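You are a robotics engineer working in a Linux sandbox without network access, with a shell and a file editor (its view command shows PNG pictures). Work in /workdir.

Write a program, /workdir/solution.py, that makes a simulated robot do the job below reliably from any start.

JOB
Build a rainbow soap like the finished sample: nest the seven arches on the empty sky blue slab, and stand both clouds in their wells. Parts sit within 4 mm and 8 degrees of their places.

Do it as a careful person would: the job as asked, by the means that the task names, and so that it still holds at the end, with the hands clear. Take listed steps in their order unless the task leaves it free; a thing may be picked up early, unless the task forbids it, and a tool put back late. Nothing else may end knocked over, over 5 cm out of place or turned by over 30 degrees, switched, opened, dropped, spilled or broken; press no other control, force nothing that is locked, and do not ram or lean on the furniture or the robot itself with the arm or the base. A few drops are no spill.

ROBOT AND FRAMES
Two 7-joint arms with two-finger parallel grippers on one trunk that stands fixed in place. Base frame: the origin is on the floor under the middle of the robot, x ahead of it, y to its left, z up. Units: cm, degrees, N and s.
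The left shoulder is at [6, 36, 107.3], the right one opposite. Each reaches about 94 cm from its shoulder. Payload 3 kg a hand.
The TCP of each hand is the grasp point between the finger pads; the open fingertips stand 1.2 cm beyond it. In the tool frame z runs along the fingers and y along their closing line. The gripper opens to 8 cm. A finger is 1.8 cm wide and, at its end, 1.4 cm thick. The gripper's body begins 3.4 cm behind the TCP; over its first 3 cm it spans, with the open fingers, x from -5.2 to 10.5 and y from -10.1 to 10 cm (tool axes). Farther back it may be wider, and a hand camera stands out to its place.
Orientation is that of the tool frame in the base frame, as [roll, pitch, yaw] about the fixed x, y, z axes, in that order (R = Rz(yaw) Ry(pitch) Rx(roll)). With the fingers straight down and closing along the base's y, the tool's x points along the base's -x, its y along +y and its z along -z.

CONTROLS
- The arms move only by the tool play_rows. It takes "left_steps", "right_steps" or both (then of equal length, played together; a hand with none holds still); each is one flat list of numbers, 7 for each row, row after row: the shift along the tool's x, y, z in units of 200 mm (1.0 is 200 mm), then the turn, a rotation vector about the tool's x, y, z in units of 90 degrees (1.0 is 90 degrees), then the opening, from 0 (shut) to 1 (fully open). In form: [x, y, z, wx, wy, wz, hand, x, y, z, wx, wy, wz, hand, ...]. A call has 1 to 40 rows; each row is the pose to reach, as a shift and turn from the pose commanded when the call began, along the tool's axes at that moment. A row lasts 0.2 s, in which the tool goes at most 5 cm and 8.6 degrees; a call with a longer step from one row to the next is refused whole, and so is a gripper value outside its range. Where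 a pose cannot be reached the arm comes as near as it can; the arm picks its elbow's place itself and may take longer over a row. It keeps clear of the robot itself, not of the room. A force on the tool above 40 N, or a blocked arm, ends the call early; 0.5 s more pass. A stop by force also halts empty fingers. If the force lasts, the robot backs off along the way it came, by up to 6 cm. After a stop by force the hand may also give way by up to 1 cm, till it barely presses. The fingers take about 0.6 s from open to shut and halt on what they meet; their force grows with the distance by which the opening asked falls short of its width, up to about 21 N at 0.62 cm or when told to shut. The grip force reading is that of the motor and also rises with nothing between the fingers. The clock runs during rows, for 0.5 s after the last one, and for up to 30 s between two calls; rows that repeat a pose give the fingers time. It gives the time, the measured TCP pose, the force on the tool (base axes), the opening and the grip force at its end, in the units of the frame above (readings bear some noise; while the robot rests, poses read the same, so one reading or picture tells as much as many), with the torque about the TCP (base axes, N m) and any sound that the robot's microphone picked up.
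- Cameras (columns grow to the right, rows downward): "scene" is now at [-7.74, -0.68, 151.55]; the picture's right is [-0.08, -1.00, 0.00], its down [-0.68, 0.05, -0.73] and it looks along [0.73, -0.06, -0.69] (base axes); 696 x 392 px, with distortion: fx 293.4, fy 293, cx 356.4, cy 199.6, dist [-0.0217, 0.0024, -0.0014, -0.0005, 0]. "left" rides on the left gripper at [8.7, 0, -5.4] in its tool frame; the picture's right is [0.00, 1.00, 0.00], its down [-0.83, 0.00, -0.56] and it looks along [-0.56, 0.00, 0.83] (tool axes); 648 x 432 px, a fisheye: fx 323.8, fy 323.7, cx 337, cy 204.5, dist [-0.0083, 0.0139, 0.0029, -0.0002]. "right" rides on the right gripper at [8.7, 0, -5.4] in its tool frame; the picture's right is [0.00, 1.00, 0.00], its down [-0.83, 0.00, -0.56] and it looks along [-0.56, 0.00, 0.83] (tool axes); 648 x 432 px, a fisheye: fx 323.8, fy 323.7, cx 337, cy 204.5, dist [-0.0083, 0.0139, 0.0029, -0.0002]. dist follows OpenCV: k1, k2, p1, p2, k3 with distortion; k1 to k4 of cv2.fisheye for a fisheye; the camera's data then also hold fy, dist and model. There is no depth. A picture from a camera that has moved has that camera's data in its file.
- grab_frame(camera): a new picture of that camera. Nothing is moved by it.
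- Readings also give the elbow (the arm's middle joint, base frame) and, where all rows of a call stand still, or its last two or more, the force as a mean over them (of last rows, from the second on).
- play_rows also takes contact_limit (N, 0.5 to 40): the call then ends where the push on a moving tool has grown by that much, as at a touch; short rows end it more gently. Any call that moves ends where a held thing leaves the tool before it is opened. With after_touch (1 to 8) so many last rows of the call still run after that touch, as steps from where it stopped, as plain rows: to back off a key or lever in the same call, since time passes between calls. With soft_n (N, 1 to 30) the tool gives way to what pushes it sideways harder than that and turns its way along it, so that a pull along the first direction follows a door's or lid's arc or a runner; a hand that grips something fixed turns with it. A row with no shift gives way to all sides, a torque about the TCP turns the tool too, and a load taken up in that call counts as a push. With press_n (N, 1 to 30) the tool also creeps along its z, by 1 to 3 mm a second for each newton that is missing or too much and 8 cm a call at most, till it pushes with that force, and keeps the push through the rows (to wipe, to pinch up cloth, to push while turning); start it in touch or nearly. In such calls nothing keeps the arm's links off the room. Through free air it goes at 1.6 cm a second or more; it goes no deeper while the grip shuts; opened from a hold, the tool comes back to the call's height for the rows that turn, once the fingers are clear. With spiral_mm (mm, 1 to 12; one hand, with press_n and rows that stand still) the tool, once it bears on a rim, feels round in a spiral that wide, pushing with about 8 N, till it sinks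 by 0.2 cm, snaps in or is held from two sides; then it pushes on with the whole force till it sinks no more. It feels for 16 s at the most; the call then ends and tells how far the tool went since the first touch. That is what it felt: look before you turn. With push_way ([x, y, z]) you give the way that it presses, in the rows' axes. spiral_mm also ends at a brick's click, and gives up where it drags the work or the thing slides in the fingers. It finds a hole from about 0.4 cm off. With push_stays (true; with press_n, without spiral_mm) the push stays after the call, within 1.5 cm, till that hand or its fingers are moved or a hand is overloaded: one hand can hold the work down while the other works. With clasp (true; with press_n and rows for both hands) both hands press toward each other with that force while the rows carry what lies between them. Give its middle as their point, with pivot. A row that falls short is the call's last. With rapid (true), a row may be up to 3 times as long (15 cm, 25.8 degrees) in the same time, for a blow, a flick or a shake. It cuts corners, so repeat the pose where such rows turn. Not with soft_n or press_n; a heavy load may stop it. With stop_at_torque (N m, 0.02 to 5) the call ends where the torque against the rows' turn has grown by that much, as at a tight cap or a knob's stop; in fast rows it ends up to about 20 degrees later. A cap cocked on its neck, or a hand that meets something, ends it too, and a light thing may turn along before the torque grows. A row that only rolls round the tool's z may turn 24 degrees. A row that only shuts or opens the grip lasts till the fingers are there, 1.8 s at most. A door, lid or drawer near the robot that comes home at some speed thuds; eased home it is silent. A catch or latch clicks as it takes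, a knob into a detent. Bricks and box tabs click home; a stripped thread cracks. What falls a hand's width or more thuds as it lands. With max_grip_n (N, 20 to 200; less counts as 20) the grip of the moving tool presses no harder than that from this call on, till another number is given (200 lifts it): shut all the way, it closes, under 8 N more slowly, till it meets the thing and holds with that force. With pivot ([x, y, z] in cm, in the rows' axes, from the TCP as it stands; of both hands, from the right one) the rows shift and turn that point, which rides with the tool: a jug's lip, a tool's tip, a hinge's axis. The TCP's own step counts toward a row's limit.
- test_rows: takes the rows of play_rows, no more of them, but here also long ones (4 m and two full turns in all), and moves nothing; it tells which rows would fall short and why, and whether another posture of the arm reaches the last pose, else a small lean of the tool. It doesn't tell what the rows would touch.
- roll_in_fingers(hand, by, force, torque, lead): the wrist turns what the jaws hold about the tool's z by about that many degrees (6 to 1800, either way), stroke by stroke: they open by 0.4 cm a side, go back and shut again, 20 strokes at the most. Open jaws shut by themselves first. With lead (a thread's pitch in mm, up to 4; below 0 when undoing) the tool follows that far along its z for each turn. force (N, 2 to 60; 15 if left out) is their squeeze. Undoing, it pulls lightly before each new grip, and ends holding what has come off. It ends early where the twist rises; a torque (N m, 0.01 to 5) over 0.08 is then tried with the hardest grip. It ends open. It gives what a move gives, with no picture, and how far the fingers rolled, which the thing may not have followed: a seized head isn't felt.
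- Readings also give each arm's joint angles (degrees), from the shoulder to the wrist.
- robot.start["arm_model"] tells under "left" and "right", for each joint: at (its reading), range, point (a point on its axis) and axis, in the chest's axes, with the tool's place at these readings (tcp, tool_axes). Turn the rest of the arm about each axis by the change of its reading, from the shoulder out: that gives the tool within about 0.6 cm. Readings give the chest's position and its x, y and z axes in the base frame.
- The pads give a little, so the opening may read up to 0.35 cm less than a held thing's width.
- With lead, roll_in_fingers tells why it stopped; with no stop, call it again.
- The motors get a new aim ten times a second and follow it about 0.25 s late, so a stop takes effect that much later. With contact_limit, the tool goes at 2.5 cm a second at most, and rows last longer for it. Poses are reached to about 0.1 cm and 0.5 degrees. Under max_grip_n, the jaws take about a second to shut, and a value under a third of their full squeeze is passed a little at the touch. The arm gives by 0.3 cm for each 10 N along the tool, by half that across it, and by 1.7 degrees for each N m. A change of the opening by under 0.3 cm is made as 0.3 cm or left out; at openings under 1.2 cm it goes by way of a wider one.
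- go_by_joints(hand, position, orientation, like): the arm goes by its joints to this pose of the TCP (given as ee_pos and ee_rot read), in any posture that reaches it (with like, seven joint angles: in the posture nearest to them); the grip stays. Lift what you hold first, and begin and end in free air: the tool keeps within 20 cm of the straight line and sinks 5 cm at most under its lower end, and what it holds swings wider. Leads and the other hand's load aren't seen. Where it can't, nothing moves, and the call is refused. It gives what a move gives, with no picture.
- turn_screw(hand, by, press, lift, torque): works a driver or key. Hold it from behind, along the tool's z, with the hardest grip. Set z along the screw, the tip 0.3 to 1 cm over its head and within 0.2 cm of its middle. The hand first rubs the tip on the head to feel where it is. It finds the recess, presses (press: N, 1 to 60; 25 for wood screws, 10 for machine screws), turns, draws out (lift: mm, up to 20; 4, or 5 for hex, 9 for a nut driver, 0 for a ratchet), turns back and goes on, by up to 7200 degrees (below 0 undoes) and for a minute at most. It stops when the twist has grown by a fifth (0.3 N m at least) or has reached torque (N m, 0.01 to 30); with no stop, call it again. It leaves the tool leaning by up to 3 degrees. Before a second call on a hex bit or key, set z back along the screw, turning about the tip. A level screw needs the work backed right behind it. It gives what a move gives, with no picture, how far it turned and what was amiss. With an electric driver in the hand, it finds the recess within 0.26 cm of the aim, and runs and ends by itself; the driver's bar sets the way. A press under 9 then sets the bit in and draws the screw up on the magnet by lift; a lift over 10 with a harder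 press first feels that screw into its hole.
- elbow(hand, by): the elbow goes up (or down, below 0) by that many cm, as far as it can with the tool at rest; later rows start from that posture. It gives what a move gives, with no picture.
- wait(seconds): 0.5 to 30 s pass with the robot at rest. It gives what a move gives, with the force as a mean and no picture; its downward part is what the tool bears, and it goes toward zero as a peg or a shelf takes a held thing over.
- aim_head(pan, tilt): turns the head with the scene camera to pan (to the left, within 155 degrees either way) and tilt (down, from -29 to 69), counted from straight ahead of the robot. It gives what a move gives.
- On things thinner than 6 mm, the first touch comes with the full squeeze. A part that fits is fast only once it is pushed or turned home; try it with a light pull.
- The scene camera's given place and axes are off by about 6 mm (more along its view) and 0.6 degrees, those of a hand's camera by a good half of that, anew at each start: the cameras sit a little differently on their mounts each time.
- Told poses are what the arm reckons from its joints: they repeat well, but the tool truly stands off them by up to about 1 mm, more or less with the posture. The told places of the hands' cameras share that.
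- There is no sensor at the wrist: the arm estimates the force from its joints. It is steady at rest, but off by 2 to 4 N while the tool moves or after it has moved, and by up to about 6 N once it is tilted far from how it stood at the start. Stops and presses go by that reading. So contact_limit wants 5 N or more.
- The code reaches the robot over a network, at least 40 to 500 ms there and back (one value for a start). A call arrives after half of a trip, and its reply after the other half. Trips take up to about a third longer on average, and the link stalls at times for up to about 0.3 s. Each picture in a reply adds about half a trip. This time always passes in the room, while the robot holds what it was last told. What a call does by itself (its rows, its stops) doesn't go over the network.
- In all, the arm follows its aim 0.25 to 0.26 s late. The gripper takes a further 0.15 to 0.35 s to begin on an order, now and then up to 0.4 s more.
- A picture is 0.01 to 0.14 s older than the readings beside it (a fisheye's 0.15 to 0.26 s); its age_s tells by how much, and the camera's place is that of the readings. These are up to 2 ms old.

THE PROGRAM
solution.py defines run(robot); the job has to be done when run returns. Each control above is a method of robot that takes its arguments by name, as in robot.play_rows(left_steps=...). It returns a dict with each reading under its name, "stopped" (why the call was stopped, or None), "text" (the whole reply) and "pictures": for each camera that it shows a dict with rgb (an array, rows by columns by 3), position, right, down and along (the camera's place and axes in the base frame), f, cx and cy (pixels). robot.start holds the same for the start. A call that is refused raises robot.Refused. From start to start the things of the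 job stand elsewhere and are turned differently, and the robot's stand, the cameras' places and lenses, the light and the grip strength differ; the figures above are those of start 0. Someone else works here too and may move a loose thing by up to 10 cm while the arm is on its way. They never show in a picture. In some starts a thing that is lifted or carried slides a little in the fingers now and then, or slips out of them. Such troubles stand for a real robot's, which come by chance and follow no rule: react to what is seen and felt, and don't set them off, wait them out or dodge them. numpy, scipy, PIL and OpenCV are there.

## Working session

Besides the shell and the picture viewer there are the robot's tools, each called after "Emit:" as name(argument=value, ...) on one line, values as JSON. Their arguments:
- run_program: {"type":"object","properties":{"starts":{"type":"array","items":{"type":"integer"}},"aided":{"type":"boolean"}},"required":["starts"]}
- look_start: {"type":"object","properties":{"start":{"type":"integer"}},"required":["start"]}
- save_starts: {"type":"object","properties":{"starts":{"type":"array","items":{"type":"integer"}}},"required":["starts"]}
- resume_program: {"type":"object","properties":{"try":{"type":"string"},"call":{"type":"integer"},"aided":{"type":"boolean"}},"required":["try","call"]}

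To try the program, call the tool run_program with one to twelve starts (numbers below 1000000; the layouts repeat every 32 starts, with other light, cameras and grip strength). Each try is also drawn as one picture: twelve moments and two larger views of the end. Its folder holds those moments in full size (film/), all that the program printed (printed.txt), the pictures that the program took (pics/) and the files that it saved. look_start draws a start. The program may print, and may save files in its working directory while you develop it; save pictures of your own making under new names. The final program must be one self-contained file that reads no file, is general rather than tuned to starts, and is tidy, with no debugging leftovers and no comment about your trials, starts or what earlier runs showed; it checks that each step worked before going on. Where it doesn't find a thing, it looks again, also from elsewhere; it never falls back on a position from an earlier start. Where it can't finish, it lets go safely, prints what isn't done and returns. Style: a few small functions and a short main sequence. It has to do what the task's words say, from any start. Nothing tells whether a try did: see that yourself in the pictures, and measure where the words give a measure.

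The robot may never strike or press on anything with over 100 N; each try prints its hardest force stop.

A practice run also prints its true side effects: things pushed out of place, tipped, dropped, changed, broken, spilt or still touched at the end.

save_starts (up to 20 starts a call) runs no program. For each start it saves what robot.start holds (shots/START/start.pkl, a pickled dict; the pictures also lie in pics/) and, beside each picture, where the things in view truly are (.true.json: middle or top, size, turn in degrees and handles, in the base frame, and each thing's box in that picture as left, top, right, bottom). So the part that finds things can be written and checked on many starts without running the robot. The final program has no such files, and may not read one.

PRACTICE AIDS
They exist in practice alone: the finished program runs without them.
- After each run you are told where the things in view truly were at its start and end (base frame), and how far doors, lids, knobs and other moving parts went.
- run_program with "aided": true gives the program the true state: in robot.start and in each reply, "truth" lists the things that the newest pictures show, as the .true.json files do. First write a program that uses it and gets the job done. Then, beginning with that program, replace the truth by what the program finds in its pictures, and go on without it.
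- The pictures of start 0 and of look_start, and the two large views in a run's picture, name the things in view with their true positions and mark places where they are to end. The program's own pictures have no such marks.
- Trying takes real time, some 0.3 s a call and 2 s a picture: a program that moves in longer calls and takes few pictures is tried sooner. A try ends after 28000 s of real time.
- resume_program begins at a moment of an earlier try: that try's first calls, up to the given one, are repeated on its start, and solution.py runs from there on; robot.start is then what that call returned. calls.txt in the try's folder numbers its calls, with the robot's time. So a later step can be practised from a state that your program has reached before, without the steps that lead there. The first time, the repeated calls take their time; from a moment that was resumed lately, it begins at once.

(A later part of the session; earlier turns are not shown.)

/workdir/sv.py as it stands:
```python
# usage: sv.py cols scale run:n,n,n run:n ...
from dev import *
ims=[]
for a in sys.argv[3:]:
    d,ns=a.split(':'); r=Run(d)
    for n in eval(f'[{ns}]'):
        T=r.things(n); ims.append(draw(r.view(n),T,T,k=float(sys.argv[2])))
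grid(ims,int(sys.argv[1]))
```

Emit:
run_program(starts=[0,1,7,8,9], aided=true)

```text
start 0: the program ran to its end; ended at 227 s after 72 calls; force stops 0; side effects: none; picture: runs/019_start0/film.png
truly, at the start (base frame, cm): sky blue soap slab middle [79.5, -0.8, 77.1], turned -93.0 degrees; purple soap arch middle [75.7, -13.8, 76.7], turned 26.0 degrees; blue soap arch middle [70.8, 7.3, 77.0], turned 107.0 degrees; teal soap arch middle [69.4, -22.1, 77.4], turned -88.0 degrees; green soap arch middle [64.7, 6.3, 77.7], turned -86.0 degrees; yellow soap arch middle [62.9, -23.7, 78.0], turned 67.0 degrees; orange soap arch middle [63.7, -7.5, 78.4], turned -92.0 degrees; red soap arch middle [66.2, 20.5, 78.7], turned -111.0 degrees; soap cloud middle [72.0, -5.2, 77.3], turned 177.0 degrees; soap cloud middle [80.4, -17.8, 77.3], turned 88.0 degrees; sample sign middle [72.9, 17.7, 77.1], turned -92.0 degrees; finished rainbow soap middle [80.2, 15.4, 79.4], turned -86.0 degrees
truly, at the end (base frame, cm): sky blue soap slab middle [79.5, -0.8, 77.1], turned -93.0 degrees; purple soap arch middle [75.7, -13.8, 76.7], turned 26.0 degrees; blue soap arch middle [63.0, 32.0, 77.0], turned 90.0 degrees; teal soap arch middle [69.4, -22.1, 77.4], turned -88.0 degrees; green soap arch middle [64.7, 6.3, 77.7], turned -86.0 degrees; yellow soap arch middle [62.9, -23.7, 78.0], turned 67.0 degrees; orange soap arch middle [63.7, -7.5, 78.4], turned -92.0 degrees; red soap arch middle [66.2, 20.5, 78.7], turned -111.0 degrees; soap cloud middle [72.0, -5.2, 77.3], turned 177.0 degrees; soap cloud middle [80.4, -17.8, 77.3], turned 88.0 degrees
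93 Trouble: the cloud is in the slab's way.
109 Trouble: the cloud is in the slab's way.
122 Trouble: the cloud is in the slab's way.
134 Trouble: the cloud is in the slab's way.
147 Trouble: the cloud is in the slab's way.
160 Trouble: the cloud is in the slab's way.
172 Trouble: the cloud is in the slab's way.
185 Trouble: the cloud is in the slab's way.
197 Trouble: the cloud is in the slab's way.
210 Trouble: the cloud is in the slab's way.
227 Not done: the purple arch is not in its place.
227 Not done: the blue arch is not in its place.
227 Not done: the teal arch is not in its place.
227 Not done: the green arch is not in its place.
227 Not done: the yellow arch is not in its place.
227 Not done: the orange arch is not in its place.
227 Not done: the red arch is not in its place.
227 Not done: the cloud is not in its place.
227 Not done: the cloud is not in its place.
227 cpu 120

start 1: the program ran to its end; ended at 478 s after 234 calls; force stops 0; side effects: none; picture: runs/019_start1/film.png
truly, at the start (base frame, cm): sky blue soap slab middle [79.2, -2.7, 77.1], turned -90.0 degrees; purple soap arch middle [71.2, -5.6, 76.7], turned -164.0 degrees; blue soap arch middle [72.9, 9.4, 77.0], turned 96.0 degrees; teal soap arch middle [76.1, -13.9, 77.4], turned -85.0 degrees; green soap arch middle [63.1, 8.6, 77.7], turned -96.0 degrees; yellow soap arch middle [63.7, -18.3, 78.0], turned -134.0 degrees; orange soap arch middle [64.0, -5.0, 78.4], turned 114.0 degrees; red soap arch middle [67.7, 21.3, 78.7], turned -89.0 degrees; soap cloud middle [63.5, 22.2, 77.3], turned -93.0 degrees; soap cloud middle [72.1, 3.7, 77.3], turned 135.0 degrees; sample sign middle [73.2, 19.6, 77.1], turned -88.0 degrees; finished rainbow soap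 middle [80.2, 20.2, 79.4], turned -90.0 degrees; soap base cube middle [88.9, -11.0, 77.8], turned 5.0 degrees; soap base cube middle [90.0, -6.1, 77.8], turned -28.0 degrees; soap base cube middle [92.9, -10.3, 77.8], turned 33.0 degrees; soap cube tub middle [94.5, -8.0, 78.2], turned 3.0 degrees
truly, at the end (base frame, cm): sky blue soap slab middle [76.6, -3.4, 77.1], turned -89.0 degrees; purple soap arch middle [77.7, -3.4, 78.1], turned -89.0 degrees; blue soap arch middle [77.8, -3.4, 78.4], turned 91.0 degrees; teal soap arch middle [77.8, -3.4, 78.8], turned -89.0 degrees; green soap arch middle [77.8, -3.5, 79.1], turned -89.0 degrees; yellow soap arch middle [77.8, -3.4, 79.4], turned -90.0 degrees; orange soap arch middle [77.8, -3.4, 79.8], turned 90.0 degrees; red soap arch middle [77.8, -3.4, 80.1], turned -89.0 degrees; soap cloud middle [74.4, 0.3, 78.7], turned -90.0 degrees; soap cloud middle [74.5, -7.2, 78.7], turned 91.0 degrees
123    STOP stopped in row 8 (right hand): the force on the tool changed by as much as  [1.60 1.10 -0.50]
123 Trouble: the right hand was stopped on its way.
478 cpu 38

start 7: the program ran to its end; ended at 519 s after 246 calls; force stops 0; side effects: none; picture: runs/019_start7/film.png
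truly, at the start (base frame, cm): sky blue soap slab middle [83.5, -14.5, 77.1], turned -96.0 degrees; purple soap arch middle [75.6, -19.7, 76.7], turned 59.0 degrees; blue soap arch middle [75.9, -2.4, 77.0], turned -88.0 degrees; teal soap arch middle [79.3, -29.6, 77.4], turned 83.0 degrees; green soap arch middle [69.2, -5.6, 77.7], turned -102.0 degrees; yellow soap arch middle [70.4, -33.0, 78.0], turned -134.0 degrees; orange soap arch middle [67.3, -16.4, 78.4], turned -87.0 degrees; red soap arch middle [74.6, 21.1, 78.7], turned 145.0 degrees; soap cloud middle [70.4, 12.3, 77.3], turned 174.0 degrees; soap cloud middle [84.9, -33.4, 77.3], turned -129.0 degrees; sample sign middle [73.4, 6.2, 77.1], turned -91.0 degrees
truly, at the end (base frame, cm): sky blue soap slab middle [80.6, -15.1, 77.1], turned -96.0 degrees; blue soap arch middle [81.7, -15.2, 78.4], turned -96.0 degrees; teal soap arch middle [81.8, -15.2, 78.8], turned 84.0 degrees; green soap arch middle [81.8, -15.1, 79.1], turned -96.0 degrees; yellow soap arch middle [81.8, -15.2, 79.4], turned -96.0 degrees; orange soap arch middle [81.8, -15.2, 79.8], turned -96.0 degrees; red soap arch middle [81.8, -15.2, 80.1], turned 84.0 degrees; soap cloud middle [78.1, -18.5, 78.7], turned 84.0 degrees; soap cloud middle [78.8, -11.2, 78.7], turned -96.0 degrees
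162    STOP stopped in row 13 (right hand): the force on the tool changed by as much as [0.40 -1.40 -0.70]
162 Trouble: the right hand was stopped on its way.
519 cpu 39

start 8: the program ran to its end; ended at 474 s after 239 calls; force stops 0; side effects: none; picture: runs/019_start8/film.png
truly, at the start (base frame, cm): sky blue soap slab middle [78.6, -10.2, 77.1], turned -180.0 degrees; purple soap arch middle [68.7, -22.4, 76.7], turned 47.0 degrees; blue soap arch middle [66.1, -4.3, 77.0], turned -105.0 degrees; teal soap arch middle [69.6, -30.6, 77.4], turned -133.0 degrees; green soap arch middle [61.1, 3.0, 77.7], turned 170.0 degrees; yellow soap arch middle [58.5, -30.5, 78.0], turned -83.0 degrees; orange soap arch middle [58.1, -16.9, 78.4], turned -101.0 degrees; red soap arch middle [63.6, 19.6, 78.7], turned -20.0 degrees; soap cloud middle [75.3, -20.5, 77.3], turned -121.0 degrees; soap cloud middle [67.6, -16.2, 77.3], turned 41.0 degrees; sample sign middle [68.0, 6.5, 77.1], turned -90.0 degrees; finished rainbow soap middle [75.1, 6.6, 79.4], turned -92.0 degrees
truly, at the end (base frame, cm): sky blue soap slab middle [73.3, -12.2, 77.1], turned 177.0 degrees; purple soap arch middle [73.3, -13.3, 78.1], turned -3.0 degrees; blue soap arch middle [73.2, -13.3, 78.4], turned -3.0 degrees; teal soap arch middle [73.2, -13.3, 78.8], turned 177.0 degrees; green soap arch middle [73.3, -13.3, 79.1], turned -3.0 degrees; yellow soap arch middle [73.3, -13.3, 79.4], turned 177.0 degrees; orange soap arch middle [73.3, -13.3, 79.8], turned 177.0 degrees; red soap arch middle [73.3, -13.4, 80.1], turned -3.0 degrees; soap cloud middle [77.1, -10.3, 78.7], turned -3.0 degrees; soap cloud middle [69.8, -9.9, 78.7], turned -3.0 degrees
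293    STOP stopped in row 6 (right hand): the held thing left the tool; the commanded  [0.00 -1.50 -1.70]
293 Trouble: the orange arch slipped out of the fingers.
474 cpu 45

start 9: the program ran to its end; ended at 1518 s after 558 calls; force stops 0; side effects: none; picture: runs/019_start9/film.png
truly, at the start (base frame, cm): sky blue soap slab middle [74.1, -9.6, 77.1], turned -146.0 degrees; purple soap arch middle [65.3, -16.4, 76.7], turned 28.0 degrees; blue soap arch middle [77.3, 3.1, 77.0], turned -30.0 degrees; teal soap arch middle [59.9, -22.5, 77.4], turned -70.0 degrees; green soap arch middle [77.5, 14.6, 77.7], turned -37.0 degrees; yellow soap arch middle [49.7, -11.3, 78.0], turned -126.0 degrees; orange soap arch middle [59.4, -3.3, 78.4], turned -117.0 degrees; red soap arch middle [94.4, 22.1, 78.7], turned -22.0 degrees; soap cloud middle [68.6, 2.7, 77.3], turned -156.0 degrees; soap cloud middle [64.3, -6.7, 77.3], turned -144.0 degrees; soap base cube middle [72.8, -24.6, 77.8], turned -40.0 degrees; soap base cube middle [76.1, -27.0, 77.8], turned -12.0 degrees; soap base cube middle [77.0, -22.0, 77.8], turned -73.0 degrees; soap cube tub middle [78.9, -26.5, 78.2], turned -42.0 degrees; soap base cube middle [80.5, -27.0, 77.8], turned -33.0 degrees; sample sign middle [83.0, 10.4, 77.1], turned -134.0 degrees
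truly, at the end (base frame, cm): sky blue soap slab middle [72.0, -10.6, 77.1], turned -148.0 degrees; purple soap arch middle [72.7, -11.6, 78.1], turned 32.0 degrees; blue soap arch middle [75.5, -2.2, 77.0], turned -9.0 degrees; teal soap arch middle [59.9, -22.5, 77.4], turned -70.0 degrees; green soap arch middle [71.2, 10.2, 77.7], turned -90.0 degrees; yellow soap arch middle [49.7, -11.3, 78.0], turned -126.0 degrees; orange soap arch middle [59.4, -3.3, 78.4], turned -117.0 degrees; red soap arch middle [94.4, 22.1, 78.7], turned -22.0 degrees; soap cloud middle [68.6, 2.7, 77.3], turned -156.0 degrees; soap cloud middle [64.3, -6.7, 77.3], turned -144.0 degrees
125    STOP stopped in row 6 (right hand): the held thing left the tool; the commanded  [-0.40 -1.00 -0.10]
125 Trouble: the purple arch slipped out of the fingers.
189    STOP stopped in row 8 (right hand): the held thing left the tool; the commanded  [1.40 -0.30 1.00]
189 Trouble: the blue arch slipped out of the fingers.
391 Trouble: there is no way to bring the blue arch to its seat.
586 Trouble: there is no way to bring the blue arch to its seat.
698    STOP stopped in row 5 (right hand): the held thing left the tool; the commanded  [0.20 1.10 1.30]
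698 Trouble: the green arch slipped out of the fingers.
909 Trouble: there is no way to bring the blue arch to its seat.
958    STOP stopped in row 4 (right hand): the held thing left the tool; the commanded  [0.30 2.30 0.20]
958 Trouble: the green arch slipped out of the fingers.
1083    STOP stopped in row 3 (left hand): the held thing left the tool; the commanded p [0.10 -1.40 -0.20]
1083 Trouble: the green arch slipped out of the fingers.
1298 Trouble: there is no way to bring the blue arch to its seat.
1513 Trouble: there is no way to bring the blue arch to its seat.
1518 Not done: the blue arch is not in its place.
1518 Not done: the teal arch is not in its place.
1518 Not done: the green arch is not in its place.
1518 Not done: the yellow arch is not in its place.
1518 Not done: the orange arch is not in its place.
1518 Not done: the red arch is not in its place.
1518 Not done: the cloud is not in its place.
1518 Not done: the cloud is not in its place.
1518 cpu 423
```

```bash
cd /workdir && cut -c1-190 runs/019_start9/log.txt | head -120
```

```text
    6 search sample q0.64 [85.86 0.58 76.61] -135.3 [0.0, 0.41]
    6 search slab q0.77 [74.14 -9.64 76.11] 33.6 err [0.04 -0.04 0.11] -0.4 tilt 0 [0.0, 0.2]
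    6 search cloud q0.99 [68.58 2.69 76.11] 24.3 err [-0.02 -0.01 0.13] 0.3 tilt 0 [0.56, 0.91]
    6 search cloud q0.91 [64.31 -6.83 76.11] -144.0 err [0.01 -0.13 0.13] -0.0 tilt 0 [0.52, 0.56]
    6 search red arch q0.79 [94.27 22.14 76.11] 158.9 err [-0.13 0.04 0.09] 0.9 tilt 0 []
    6 search orange arch q0.85 [59.38 -3.34 76.11] 62.4 err [-0.02 -0.04 0.06] -0.6 tilt 0 [0.1, 0.12]
    6 search yellow arch q0.77 [49.67 -11.38 76.11] 54.3 err [-0.03 -0.08 0.13] 0.3 tilt 0 [0.09]
    6 search green arch q0.92 [77.38 14.59 76.11] 143.5 err [-0.12 -0.01 0.10] 0.5 tilt 0 []
    6 search teal arch q0.91 [59.85 -22.60 76.11] 110.3 err [-0.05 -0.10 0.07] 0.3 tilt 0 []
    6 search blue arch q0.89 [77.28 3.01 76.11] -30.2 err [-0.02 -0.09 0.14] -0.2 tilt 0 [0.39, 0.44]
    6 search purple arch q0.99 [65.26 -16.48 76.11] 28.1 err [-0.04 -0.08 0.11] 0.1 tilt 0 []
   45 inspect slab q0.98 [74.15 -9.62 76.06] -146.4 err [0.05 -0.02 0.06] -0.4 tilt 0 left v3
   64 inspect slab q0.99 [74.15 -9.57 76.01] -146.5 err [0.05 0.03 0.01] -0.5 tilt 0 right v6
   64 pull slab q0.00 [-1.86 -0.72 0.00]
   64 shift purple arch q16.00 [55.00 -14.00 76.03] 135.0 err [-10.30 2.40 0.03] -73.0 tilt 0 (np.float64(0.06), 'right')
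   72 locate purple arch q1.00 [65.30 -16.42 76.03] 28.0 err [-0.00 -0.02 0.03] 0.0 tilt 0 v8
   76 locate purple arch q1.00 [65.34 -16.41 76.03] 28.2 err [0.04 -0.01 0.03] 0.2 tilt 0 v9
   81 taken purple arch q0.00 [65.36 -16.44 76.03] 28.2 err [0.06 -0.04 0.03] 0.2 tilt 0 ('right', 3.38)
   85 load purple arch q1.00 [54.98 -13.95 83.71] 135.0 err [-0.02 0.05 -0.09] -0.0 tilt 0 [-0.07 -0.00 0.09 0.09 -0.00 -0.04] v10
   99 locate slab q0.99 [74.16 -9.57 76.03] -146.6 err [0.06 0.03 0.03] -0.6 tilt 0 v11
  109 locate slab q0.99 [72.12 -10.68 76.03] -147.7 err [0.02 0.02 0.03] 0.3 tilt 0 v12
  109 routes purple arch q3.00 [(0.92, 'right', 0), (1.49, 'right', 8)]
  115 locate purple arch q1.00 [55.09 -14.12 76.03] 135.2 err [0.09 -0.02 0.03] 0.2 tilt 0 v13
  118 locate purple arch q1.00 [55.06 -14.09 76.03] 135.0 err [0.06 0.01 0.03] 0.0 tilt 0 v14
  123 taken purple arch q0.00 [55.04 -14.11 76.03] 135.0 err [0.04 -0.01 0.03] 0.0 tilt 0 ('right', 3.38)
  125 ##    STOP stopped in row 6 (right hand): the held thing left the tool; the commanded  [-0.40 -1.00 -0.10]
  125 ## Trouble: the purple arch slipped out of the fingers.
  133 search purple arch q0.89 [56.34 -13.93 76.03] 126.2 err [-0.06 -0.03 0.03] 0.2 tilt 0 []
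  133 routes purple arch q3.00 [(0.91, 'right', 0), (1.49, 'right', 8)]
  147 locate purple arch q1.00 [56.42 -13.90 76.03] 126.5 err [0.02 0.00 0.03] 0.5 tilt 0 v17
  151 locate purple arch q1.00 [56.41 -13.92 76.03] 126.2 err [0.01 -0.02 0.03] 0.2 tilt 0 v18
  155 taken purple arch q0.00 [56.41 -13.92 76.03] 126.4 err [0.01 -0.02 0.03] 0.4 tilt 0 ('right', 3.38)
  159 load purple arch q1.00 [72.82 -11.64 83.73] 32.3 err [0.02 0.06 -0.07] 0.3 tilt 0 [-0.08 -0.00 0.04 0.04 -0.00 -0.05] v19
  159 locate slab q0.97 [72.12 -10.69 76.03] -147.7 err [0.02 0.01 0.03] 0.3 tilt 0 v19
  163 load purple arch q0.97 [72.74 -11.72 79.64] 32.3 err [0.04 -0.02 0.04] 0.3 tilt 0 [0.04 -0.00 -0.05 0.26 0.00 -0.08] v20
  163 locate slab q0.99 [72.14 -10.66 76.03] -147.7 err [0.04 0.04 0.03] 0.3 tilt 0 v20
  169 seated purple arch q0.00 [72.69 -11.57 77.46] 32.5 [0.01 0.01 -0.06 0.17 -0.00 -0.23]
  173 locate slab q0.98 [72.06 -10.58 76.03] -147.6 err [0.06 0.02 0.03] 0.4 tilt 0 v21
  173 verify purple arch q1.00 [72.72 -11.54 77.37] -148.1 err [0.02 0.06 -0.03] -0.1 tilt 0 [-0.04 -0.02 -0.05 0.28 -0.00 -0.47] v21
  173 routes blue arch q10.00 [(1.67, 'right', 15), (1.73, 'right', 22)]
  178 locate blue arch q0.95 [77.30 3.10 76.03] -30.1 err [0.00 0.00 0.06] -0.1 tilt 0 v22
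  182 locate blue arch q0.88 [77.35 3.08 76.03] -30.4 err [0.05 -0.02 0.06] -0.4 tilt 0 v23
  186 taken blue arch q0.00 [77.35 3.06 76.03] -30.3 err [0.04 -0.04 0.06] -0.3 tilt 0 ('right', 3.38)
  189 ##    STOP stopped in row 8 (right hand): the held thing left the tool; the commanded  [1.40 -0.30 1.00]
  189 ## Trouble: the blue arch slipped out of the fingers.
  196 search blue arch q0.89 [75.48 -2.28 76.03] 168.7 err [-0.02 -0.08 0.06] -2.3 tilt 0 [0.32, 0.46]
  212 verify purple arch q0.90 [72.68 -11.58 77.37] -147.4 err [-0.02 0.02 -0.03] 0.6 tilt 0 [-0.00 -0.03 -0.06 -0.59 0.01 0.19] v26
  212 routes blue arch q0.00 []
  212 shift green arch q11.00 [71.00 10.00 76.03] 90.0 err [-6.50 -4.60 0.02] -53.0 tilt 0 (np.float64(0.13), 'left')
  238 settle  q0.19 [-0.10 0.01 -0.17 0.10 -0.40 -0.37]
  238 locate green arch q0.98 [77.50 14.52 76.03] -37.4 err [-0.00 -0.08 0.02] -0.4 tilt 0 v29
  241 locate green arch q0.96 [77.54 14.54 76.03] -37.4 err [0.04 -0.06 0.02] -0.4 tilt 0 v30
  245 taken green arch q0.00 [77.54 14.54 76.03] -37.5 err [0.04 -0.06 0.02] -0.5 tilt 0 ('left', 3.38)
  248 load green arch q0.97 [71.06 10.06 83.76] -89.9 err [-0.04 -0.04 0.05] 0.1 tilt 0 [-0.02 -0.00 -0.01 0.02 0.00 0.01] v31
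  256 routes blue arch q0.00 []
  256 shift green arch q19.00 [71.00 10.00 76.03] 90.0 err [-0.10 -0.10 -7.68] 0.0 tilt 0 (np.float64(0.1), 'left')
  271 locate green arch q0.96 [71.01 10.04 76.03] -89.9 err [0.01 -0.06 0.02] 0.1 tilt 0 v32
  274 locate green arch q0.96 [71.02 10.04 76.03] -89.9 err [0.02 -0.06 0.02] 0.1 tilt 0 v33
  278 taken green arch q0.00 [71.04 10.04 76.03] -89.9 err [0.04 -0.06 0.02] 0.1 tilt 0 ('left', 3.38)
  280 load green arch q0.97 [71.02 10.01 83.79] -89.9 err [-0.07 -0.09 -0.02] 0.1 tilt 0 [-0.01 -0.00 0.01 0.04 0.00 0.02] v34
  289 routes blue arch q0.00 []
  289 shift green arch q19.00 [71.00 10.00 76.03] 90.0 err [-0.10 -0.10 -7.78] 0.0 tilt 0 (np.float64(0.29), 'left')
  305 settle  q0.07 [0.03 0.04 -0.05 0.44 0.00 0.30]
  305 locate green arch q0.99 [71.03 10.07 76.03] -89.9 err [-0.07 -0.03 0.02] 0.1 tilt 0 v35
  308 locate green arch q0.99 [71.06 10.09 76.03] -89.9 err [-0.04 -0.01 0.02] 0.1 tilt 0 v36
  313 taken green arch q0.00 [71.10 10.09 76.03] -89.9 err [-0.01 -0.01 0.02] 0.1 tilt 0 ('left', 3.38)
  314 load green arch q0.97 [71.03 10.02 83.73] -89.9 err [-0.07 -0.08 0.02] 0.1 tilt 0 [-0.02 -0.00 0.01 -0.15 0.00 -0.06] v37
  323 routes blue arch q0.00 []
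  323 shift green arch q19.00 [71.00 10.00 76.03] 90.0 err [-0.10 -0.10 -7.68] 0.0 tilt 0 (np.float64(0.29), 'left')
  340 locate green arch q0.99 [71.07 10.07 76.03] -89.8 err [-0.03 -0.03 0.02] 0.2 tilt 0 v38
  343 locate green arch q0.99 [71.08 10.04 76.03] -89.8 err [-0.02 -0.06 0.02] 0.2 tilt 0 v39
  348 taken green arch q0.00 [71.16 10.04 76.03] -89.5 err [0.06 -0.06 0.02] 0.5 tilt 0 ('left', 3.34)
  350 settle green arch q0.08 [0.06 0.04 0.04 -0.07 -0.00 -0.50]
  350 load green arch q0.97 [71.04 10.03 83.71] -89.5 err [-0.06 -0.07 -0.00] 0.5 tilt 0 [-0.02 -0.00 0.03 -0.11 0.00 -0.02] v40
  358 routes blue arch q0.00 []
  358 shift green arch q19.00 [71.00 10.00 76.03] 90.0 err [-0.10 -0.10 -7.68] 0.0 tilt 0 (np.float64(0.31), 'left')
  373 settle  q0.10 [-0.04 -0.08 0.04 -0.36 0.10 0.40]
  373 locate green arch q0.95 [70.99 10.00 76.03] -90.5 err [-0.01 -0.00 0.02] 0.5 tilt 0 v41
  376 locate green arch q0.94 [71.00 10.04 76.03] -90.5 err [-0.00 0.04 0.02] 0.5 tilt 0 v42
  381 taken green arch q0.00 [71.04 10.03 76.03] -90.4 err [0.05 0.03 0.02] 0.6 tilt 0 ('left', 3.36)
  383 load green arch q0.92 [71.03 10.03 83.84] -90.0 err [-0.07 -0.07 0.03] -0.0 tilt 0 [-0.04 0.00 0.02 0.28 0.00 -0.13] v43
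  391 ## Trouble: there is no way to bring the blue arch to its seat.
  414 verify purple arch q0.88 [72.69 -11.56 77.35] -147.1 err [-0.01 0.03 -0.05] 0.9 tilt 0 [-0.01 -0.04 -0.08 -0.44 -0.00 0.55] v46
  414 routes blue arch q0.00 []
  414 shift green arch q19.00 [71.00 10.00 76.03] 90.0 err [-0.10 -0.10 0.02] 0.0 tilt 0 (np.float64(0.31), 'left')
  437 locate green arch q0.95 [71.04 10.02 76.03] -89.8 err [-0.06 -0.08 0.02] 0.2 tilt 0 v49
  440 locate green arch q0.94 [71.05 10.03 76.03] -90.0 err [-0.05 -0.07 0.02] 0.0 tilt 0 v50
  445 taken green arch q0.00 [71.12 10.03 76.03] -89.8 err [0.02 -0.07 0.02] 0.2 tilt 0 ('left', 3.34)
  446 load green arch q0.95 [71.06 9.94 83.82] -89.8 err [-0.04 -0.06 0.01] 0.2 tilt 0 [-0.03 -0.00 0.02 0.20 0.00 -0.05] v51
  455 routes blue arch q0.00 []
  455 shift green arch q19.00 [71.00 10.00 76.03] 90.0 err [-0.10 -0.00 -7.78] 0.0 tilt 0 (np.float64(0.46), 'left')
  470 locate green arch q0.99 [71.01 10.07 76.03] -89.5 err [0.01 -0.03 0.02] 0.5 tilt 0 v52
  473 locate green arch q0.92 [71.01 10.00 76.03] -89.5 err [0.01 -0.10 0.02] 0.5 tilt 0 v53
  478 taken green arch q0.00 [71.02 10.00 76.03] -89.6 err [0.03 -0.10 0.02] 0.4 tilt 0 ('left', 3.34)
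  480 settle green arch q0.10 [-0.02 0.01 -0.10 0.17 -0.00 -0.48]
  480 load green arch q1.00 [70.99 9.96 83.88] -89.7 err [0.00 -0.14 0.07] 0.3 tilt 0 [-0.04 -0.00 0.01 0.03 -0.00 -0.10] v54
  488 routes blue arch q0.00 []
  488 shift green arch q19.00 [71.00 10.00 76.03] 90.0 err [-0.00 -0.10 -7.78] 0.0 tilt 0 (np.float64(0.46), 'left')
  502 locate green arch q1.00 [71.05 10.05 76.03] -90.0 err [-0.05 -0.05 0.02] -0.0 tilt 0 v55
  506 locate green arch q0.88 [71.05 10.05 76.03] -90.2 err [-0.05 -0.05 0.02] -0.2 tilt 0 v56
  510 taken green arch q0.00 [71.15 10.05 76.03] -90.6 err [0.04 -0.05 0.02] -0.6 tilt 0 ('left', 3.38)
  512 load green arch q1.00 [71.03 9.98 83.74] -90.0 err [-0.07 -0.12 0.03] 0.0 tilt 0 [-0.07 -0.00 0.04 -0.07 0.00 0.06] v57
  520 routes blue arch q0.00 []
  520 shift green arch q19.00 [71.00 10.00 76.03] 90.0 err [-0.10 -0.10 -7.68] 0.0 tilt 0 (np.float64(0.51), 'left')
  536 locate green arch q0.94 [71.08 10.02 76.03] -90.1 err [-0.02 -0.08 0.02] -0.1 tilt 0 v58
  539 locate green arch q0.96 [71.08 10.06 76.03] -90.1 err [-0.02 -0.04 0.02] -0.1 tilt 0 v59
  543 taken green arch q0.00 [71.15 10.06 76.03] -90.6 err [0.05 -0.04 0.02] -0.6 tilt 0 ('left', 3.38)
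  545 load green arch q0.93 [71.06 9.94 83.75] -90.1 err [-0.05 -0.05 0.04] -0.1 tilt 0 [-0.05 -0.00 0.03 0.06 0.00 0.10] v60
  553 routes blue arch q0.00 []
  553 shift green arch q19.00 [71.00 10.00 76.03] 90.0 err [-0.10 -0.00 -7.68] 0.0 tilt 0 (np.float64(0.51), 'left')
  568 settle  q0.07 [-0.04 0.05 0.01 -0.15 -0.30 0.19]
  568 locate green arch q0.94 [71.06 9.99 76.03] -90.1 err [-0.04 -0.11 0.02] -0.1 tilt 0 v61
  571 locate green arch q0.96 [71.06 10.00 76.03] -90.1 err [-0.04 -0.10 0.02] -0.1 tilt 0 v62
  576 taken green arch q0.00 [71.10 10.00 76.03] -90.2 err [-0.00 -0.10 0.02] -0.2 tilt 0 ('left', 3.38)
  577 settle green arch q0.07 [0.07 0.02 -0.00 -0.25 -0.30 0.19]
  577 load green arch q0.93 [71.03 10.04 83.78] -90.1 err [-0.08 -0.05 -0.03] -0.1 tilt 0 [-0.02 -0.00 0.02 0.05 0.00 0.16] v63
  586 ## Trouble: there is no way to bring the blue arch to its seat.
  608 verify purple arch q0.88 [72.67 -11.57 77.37] -147.4 err [-0.02 0.02 -0.03] 0.6 tilt 0 [-0.01 -0.04 -0.06 -0.78 0.02 0.24] v66
  608 routes blue arch q0.00 []
  608 shift green arch q19.00 [71.00 10.00 76.03] 90.0 err [-0.10 -0.10 0.02] 0.0 tilt 0 (np.float64(0.59), 'right')
```

View /workdir/runs/019_start9/film.png

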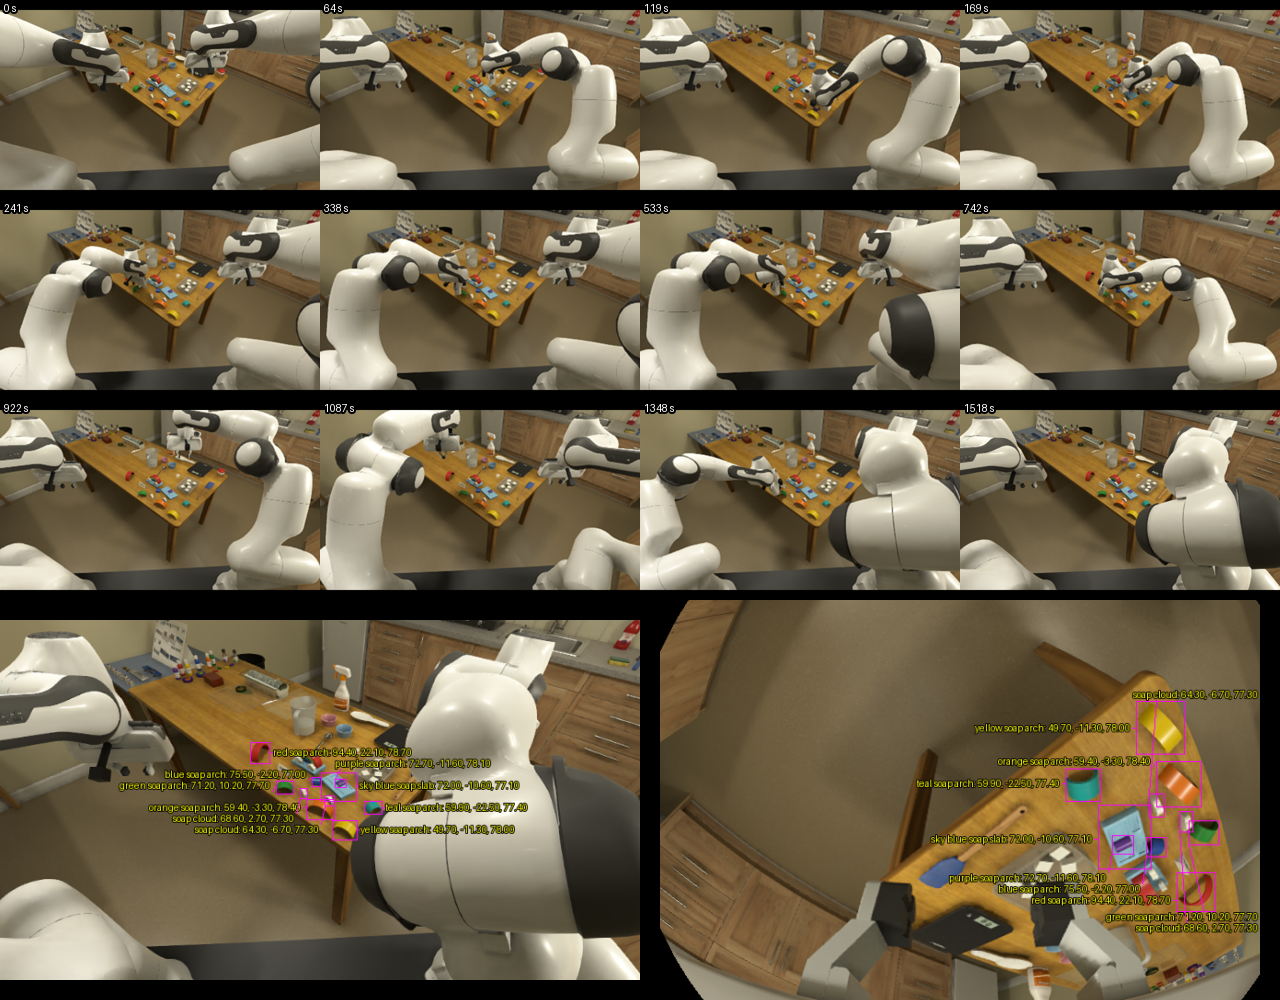

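```bash
cd /workdir && python3 sv.py 2 1 019_start9:24,25,26,27; cat plan_test.py reach.py truth.py
```

```text
from reach import *
import time
for n in map(int,sys.argv[1:]):
    b=world(n); t=time.time()
    if b.slab.pose is None: continue
    b.room=np.full(GRID.shape[:2],9.)
    ok=within_reach(b,b.slab.pose,1); r=''
    if not ok:
        pull,swept=plan_pull(b); arm,h=plan_hook(b,pull) if 0 else (None,None)
        r=(pull,[p.name for p in b.parts if p.pose is not None and p.gap(swept)<2.2])
    print(n,ok,r,round(time.time()-t,1),flush=True)
from dev import *
from truth import things
class R:
    def __init__(s,n): s.start=pickle.load(open(f'shots/{n}/start.pkl','rb'))
def world(n):
    b=Bench(R(n)); T=things(n); b.table=76.; b.clutter=np.zeros((0,3))
    cl=[t for t in T if 'cloud' in t['name']]; u=[]
    for t in cl:
        if all(norm(np.subtract(t['centre'],c['centre']))>1 for c in u): u.append(t)
    P=lambda t: frame((*t['centre'][:2],76),t['yaw']*Z)
    for th in b.things():
        key=dict(slab='slab',sample='finished').get(th.name,th.colour+' soap arch')
        L=[u.pop()] if th.name=='cloud' and u else [t for t in T if key in t['name']]
        th.pose=P(L[0]) if L else None
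    return b
def seat_ok(b,part,slabpose):
    b.slab.pose=slabpose; best=(-9,)
    for arm,lean,f in product(b.arms,LEANS,FACINGS):
        tool=slabpose@part.seat@f@part.grasp(lean)
        h=Thing('h',None,hand_shape(part.width+LET_GO),tool)
        if arm.slack(tool)>best[0] and h.gap([t for t in (b.slab,b.sample) if t.pose is not None])>.1: best=(arm.slack(tool),arm.side[0],lean)
    return best
if __name__=='__main__':
  for n in range(22):
    b=world(n); sp=b.slab.pose; out=[]
    if sp is None: print(n,'no slab'); continue
    for p in b.parts:
        r=seat_ok(b,p,sp); out.append('%.1f%s%d'%r if len(r)>1 else '--'); b.mark(p,True)
    print(n,sp[:2,3],round(yaw(sp)),b.sample.pose is not None and b.sample.pose[:2,3],*out,flush=True)
import json,numpy as np
def things(s):
    T={}
    for c in ['scene','left','right']:
        for t in json.load(open(f'shots/{s}/pics/000_{c}.true.json'))['things']:
            T[(t['name'],tuple(t['centre']))]=t
    return list(T.values())
```

View /workdir/v/a.png

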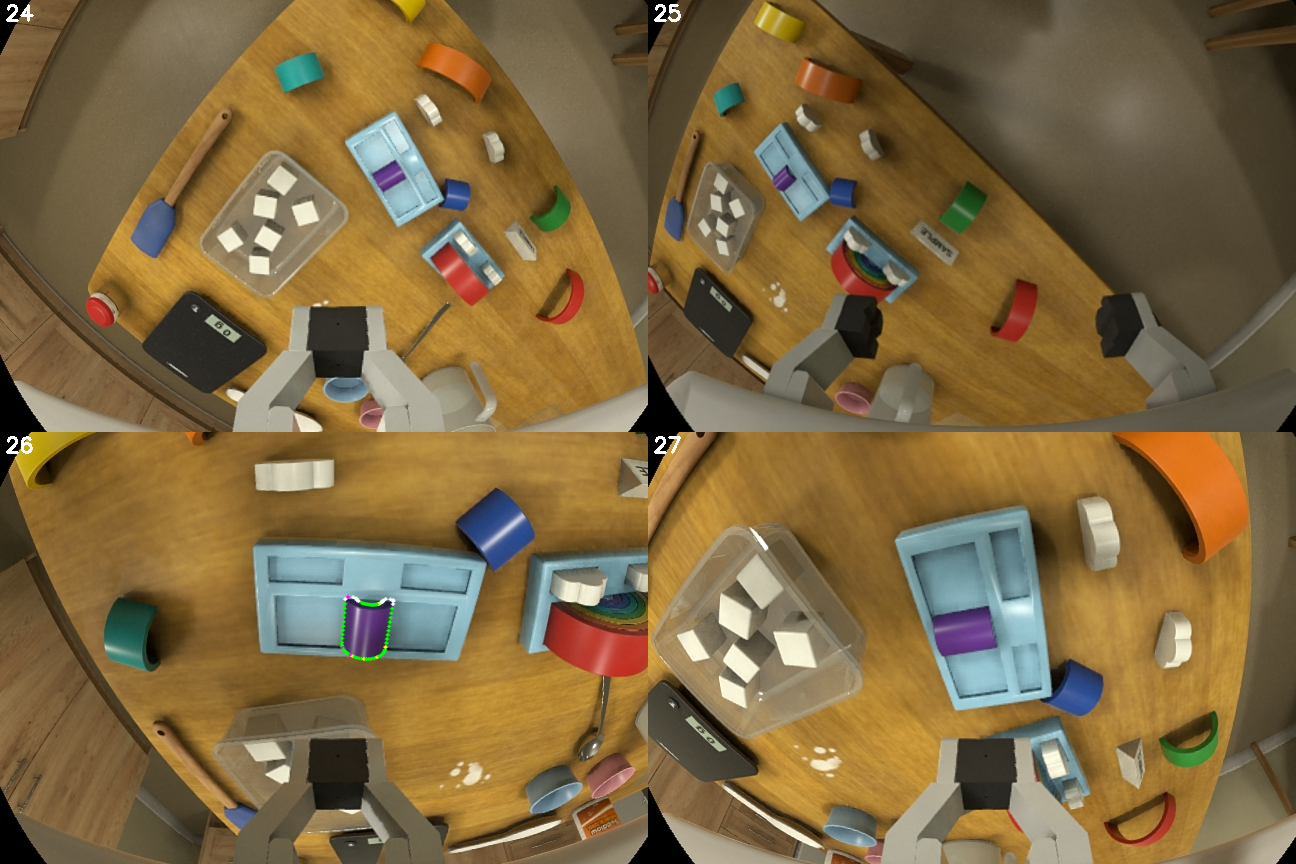

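```bash
cd /workdir && grep -B5 -A6 "STOP" runs/019_start1/log.txt | cut -c1-170; echo; grep -B5 -A6 "STOP" runs/019_start7/log.txt | cut -c1-170; grep -h "force \[" runs/019_start[178]/log.txt; grep -h verify runs/019_start[178]/log.txt | awk '{print $3,$(NF-6),$(NF-5),$(NF-4),$(NF-3),$(NF-2),$(NF-1)}' | sort -k4 -g | sed -n '1,3p;30,50p'
```

```text
  101 taken teal arch q0.00 [76.09 -13.83 76.00] 95.1 err [-0.01 0.07 -0.04] 0.1 tilt 0 ('right', 3.37)
  103 load teal arch q1.00 [70.99 -13.97 83.79] 134.9 err [-0.11 0.03 0.05] -0.1 tilt 0 [-0.01 0.00 -0.05 -0.07 -0.00 0.06] v13
  111 shift cloud q8.00 [75.00 -20.00 76.00] 45.0 err [2.90 -23.70 0.03] -90.0 tilt 0 (np.float64(1.35), 'right')
  117 locate cloud q1.00 [72.08 3.72 76.00] -45.0 err [-0.02 0.02 0.03] 0.0 tilt 0 v14
  121 locate cloud q0.98 [72.11 3.75 76.00] -45.0 err [0.01 0.05 0.03] 0.0 tilt 0 v15
  123 ##    STOP stopped in row 8 (right hand): the force on the tool changed by as much as  [1.60 1.10 -0.50]
  123 ## Trouble: the right hand was stopped on its way.
  131 pull slab q0.00 [-1.82 -0.83 0.00]
  131 shift cloud q5.00 [69.00 -22.00 76.00] 0.0 err [-3.10 -25.70 0.03] 45.0 tilt 0 (np.float64(2.22), 'right')
  141 locate cloud q1.00 [72.07 3.71 76.00] -45.2 err [-0.03 0.01 0.03] -0.2 tilt 0 v18
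  144 locate cloud q0.99 [72.13 3.76 76.00] -44.9 err [0.03 0.06 0.03] 0.1 tilt 0 v19
  149 taken cloud q0.00 [72.16 3.74 76.00] -44.7 err [0.06 0.04 0.03] 0.3 tilt 0 ('right', 3.92)

  153 load purple arch q1.00 [82.96 -15.06 83.72] 83.7 err [-0.04 0.04 0.02] -0.3 tilt 0 [0.03 -0.00 -0.06 -0.14 0.00 0.09] v18
  153 locate slab q0.92 [81.73 -14.86 75.95] -96.5 err [0.03 0.04 -0.05] -0.5 tilt 0 v18
  153 share blue arch q0.69 (0.74,) v18
  156 load purple arch q1.00 [82.87 -15.00 79.51] 83.6 err [-0.03 -0.00 0.01] -0.4 tilt 0 [-0.00 -0.00 0.00 -0.10 -0.00 0.05] v19
  156 locate slab q0.82 [81.70 -14.83 75.95] -96.5 err [0.00 0.07 -0.05] -0.5 tilt 0 v19
  162 ##    STOP stopped in row 13 (right hand): the force on the tool changed by as much as [0.40 -1.40 -0.70]
  162 ## Trouble: the right hand was stopped on its way.
  170 share yellow arch q0.69 (1.72,) v20
  170 share teal arch q0.62 (1.96,) v20
  178 load purple arch q0.97 [73.09 -23.99 83.68] 0.0 err [0.08 0.01 -0.02] 0.0 tilt 0 [-0.06 -0.00 0.03 0.11 -0.00 -0.06] v22
  186 routes purple arch q2.00 [(1.09, 'right', 0), (1.62, 'right', 8)]
  194 locate purple arch q1.00 [72.97 -24.04 75.95] -179.7 err [-0.03 0.06 -0.05] 0.3 tilt 0 v23
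green [-0.02 -0.03 -0.11 0.57 0.00 0.10]
yellow [-0.08 0.02 -0.11 0.79 -0.00 -0.59]
teal [0.02 -0.05 -0.10 0.57 -0.00 0.11]
yellow [-0.06 0.06 0.02 0.00 0.00 -0.09]
red [0.10 0.10 0.03 -0.14 0.00 0.04]
purple [0.03 0.03 0.04 -0.42 0.00 0.34]
cloud [-0.03 0.19 0.07 2.99 -1.12 -0.13]
cloud [-0.08 -0.02 0.07 1.71 -0.10 -0.79]
cloud [0.01 -0.07 0.07 0.18 -0.05 -0.44]
cloud [-0.02 -0.10 0.08 0.50 -0.15 0.26]
cloud [-0.01 -0.15 0.11 -0.79 -0.32 -0.22]
```

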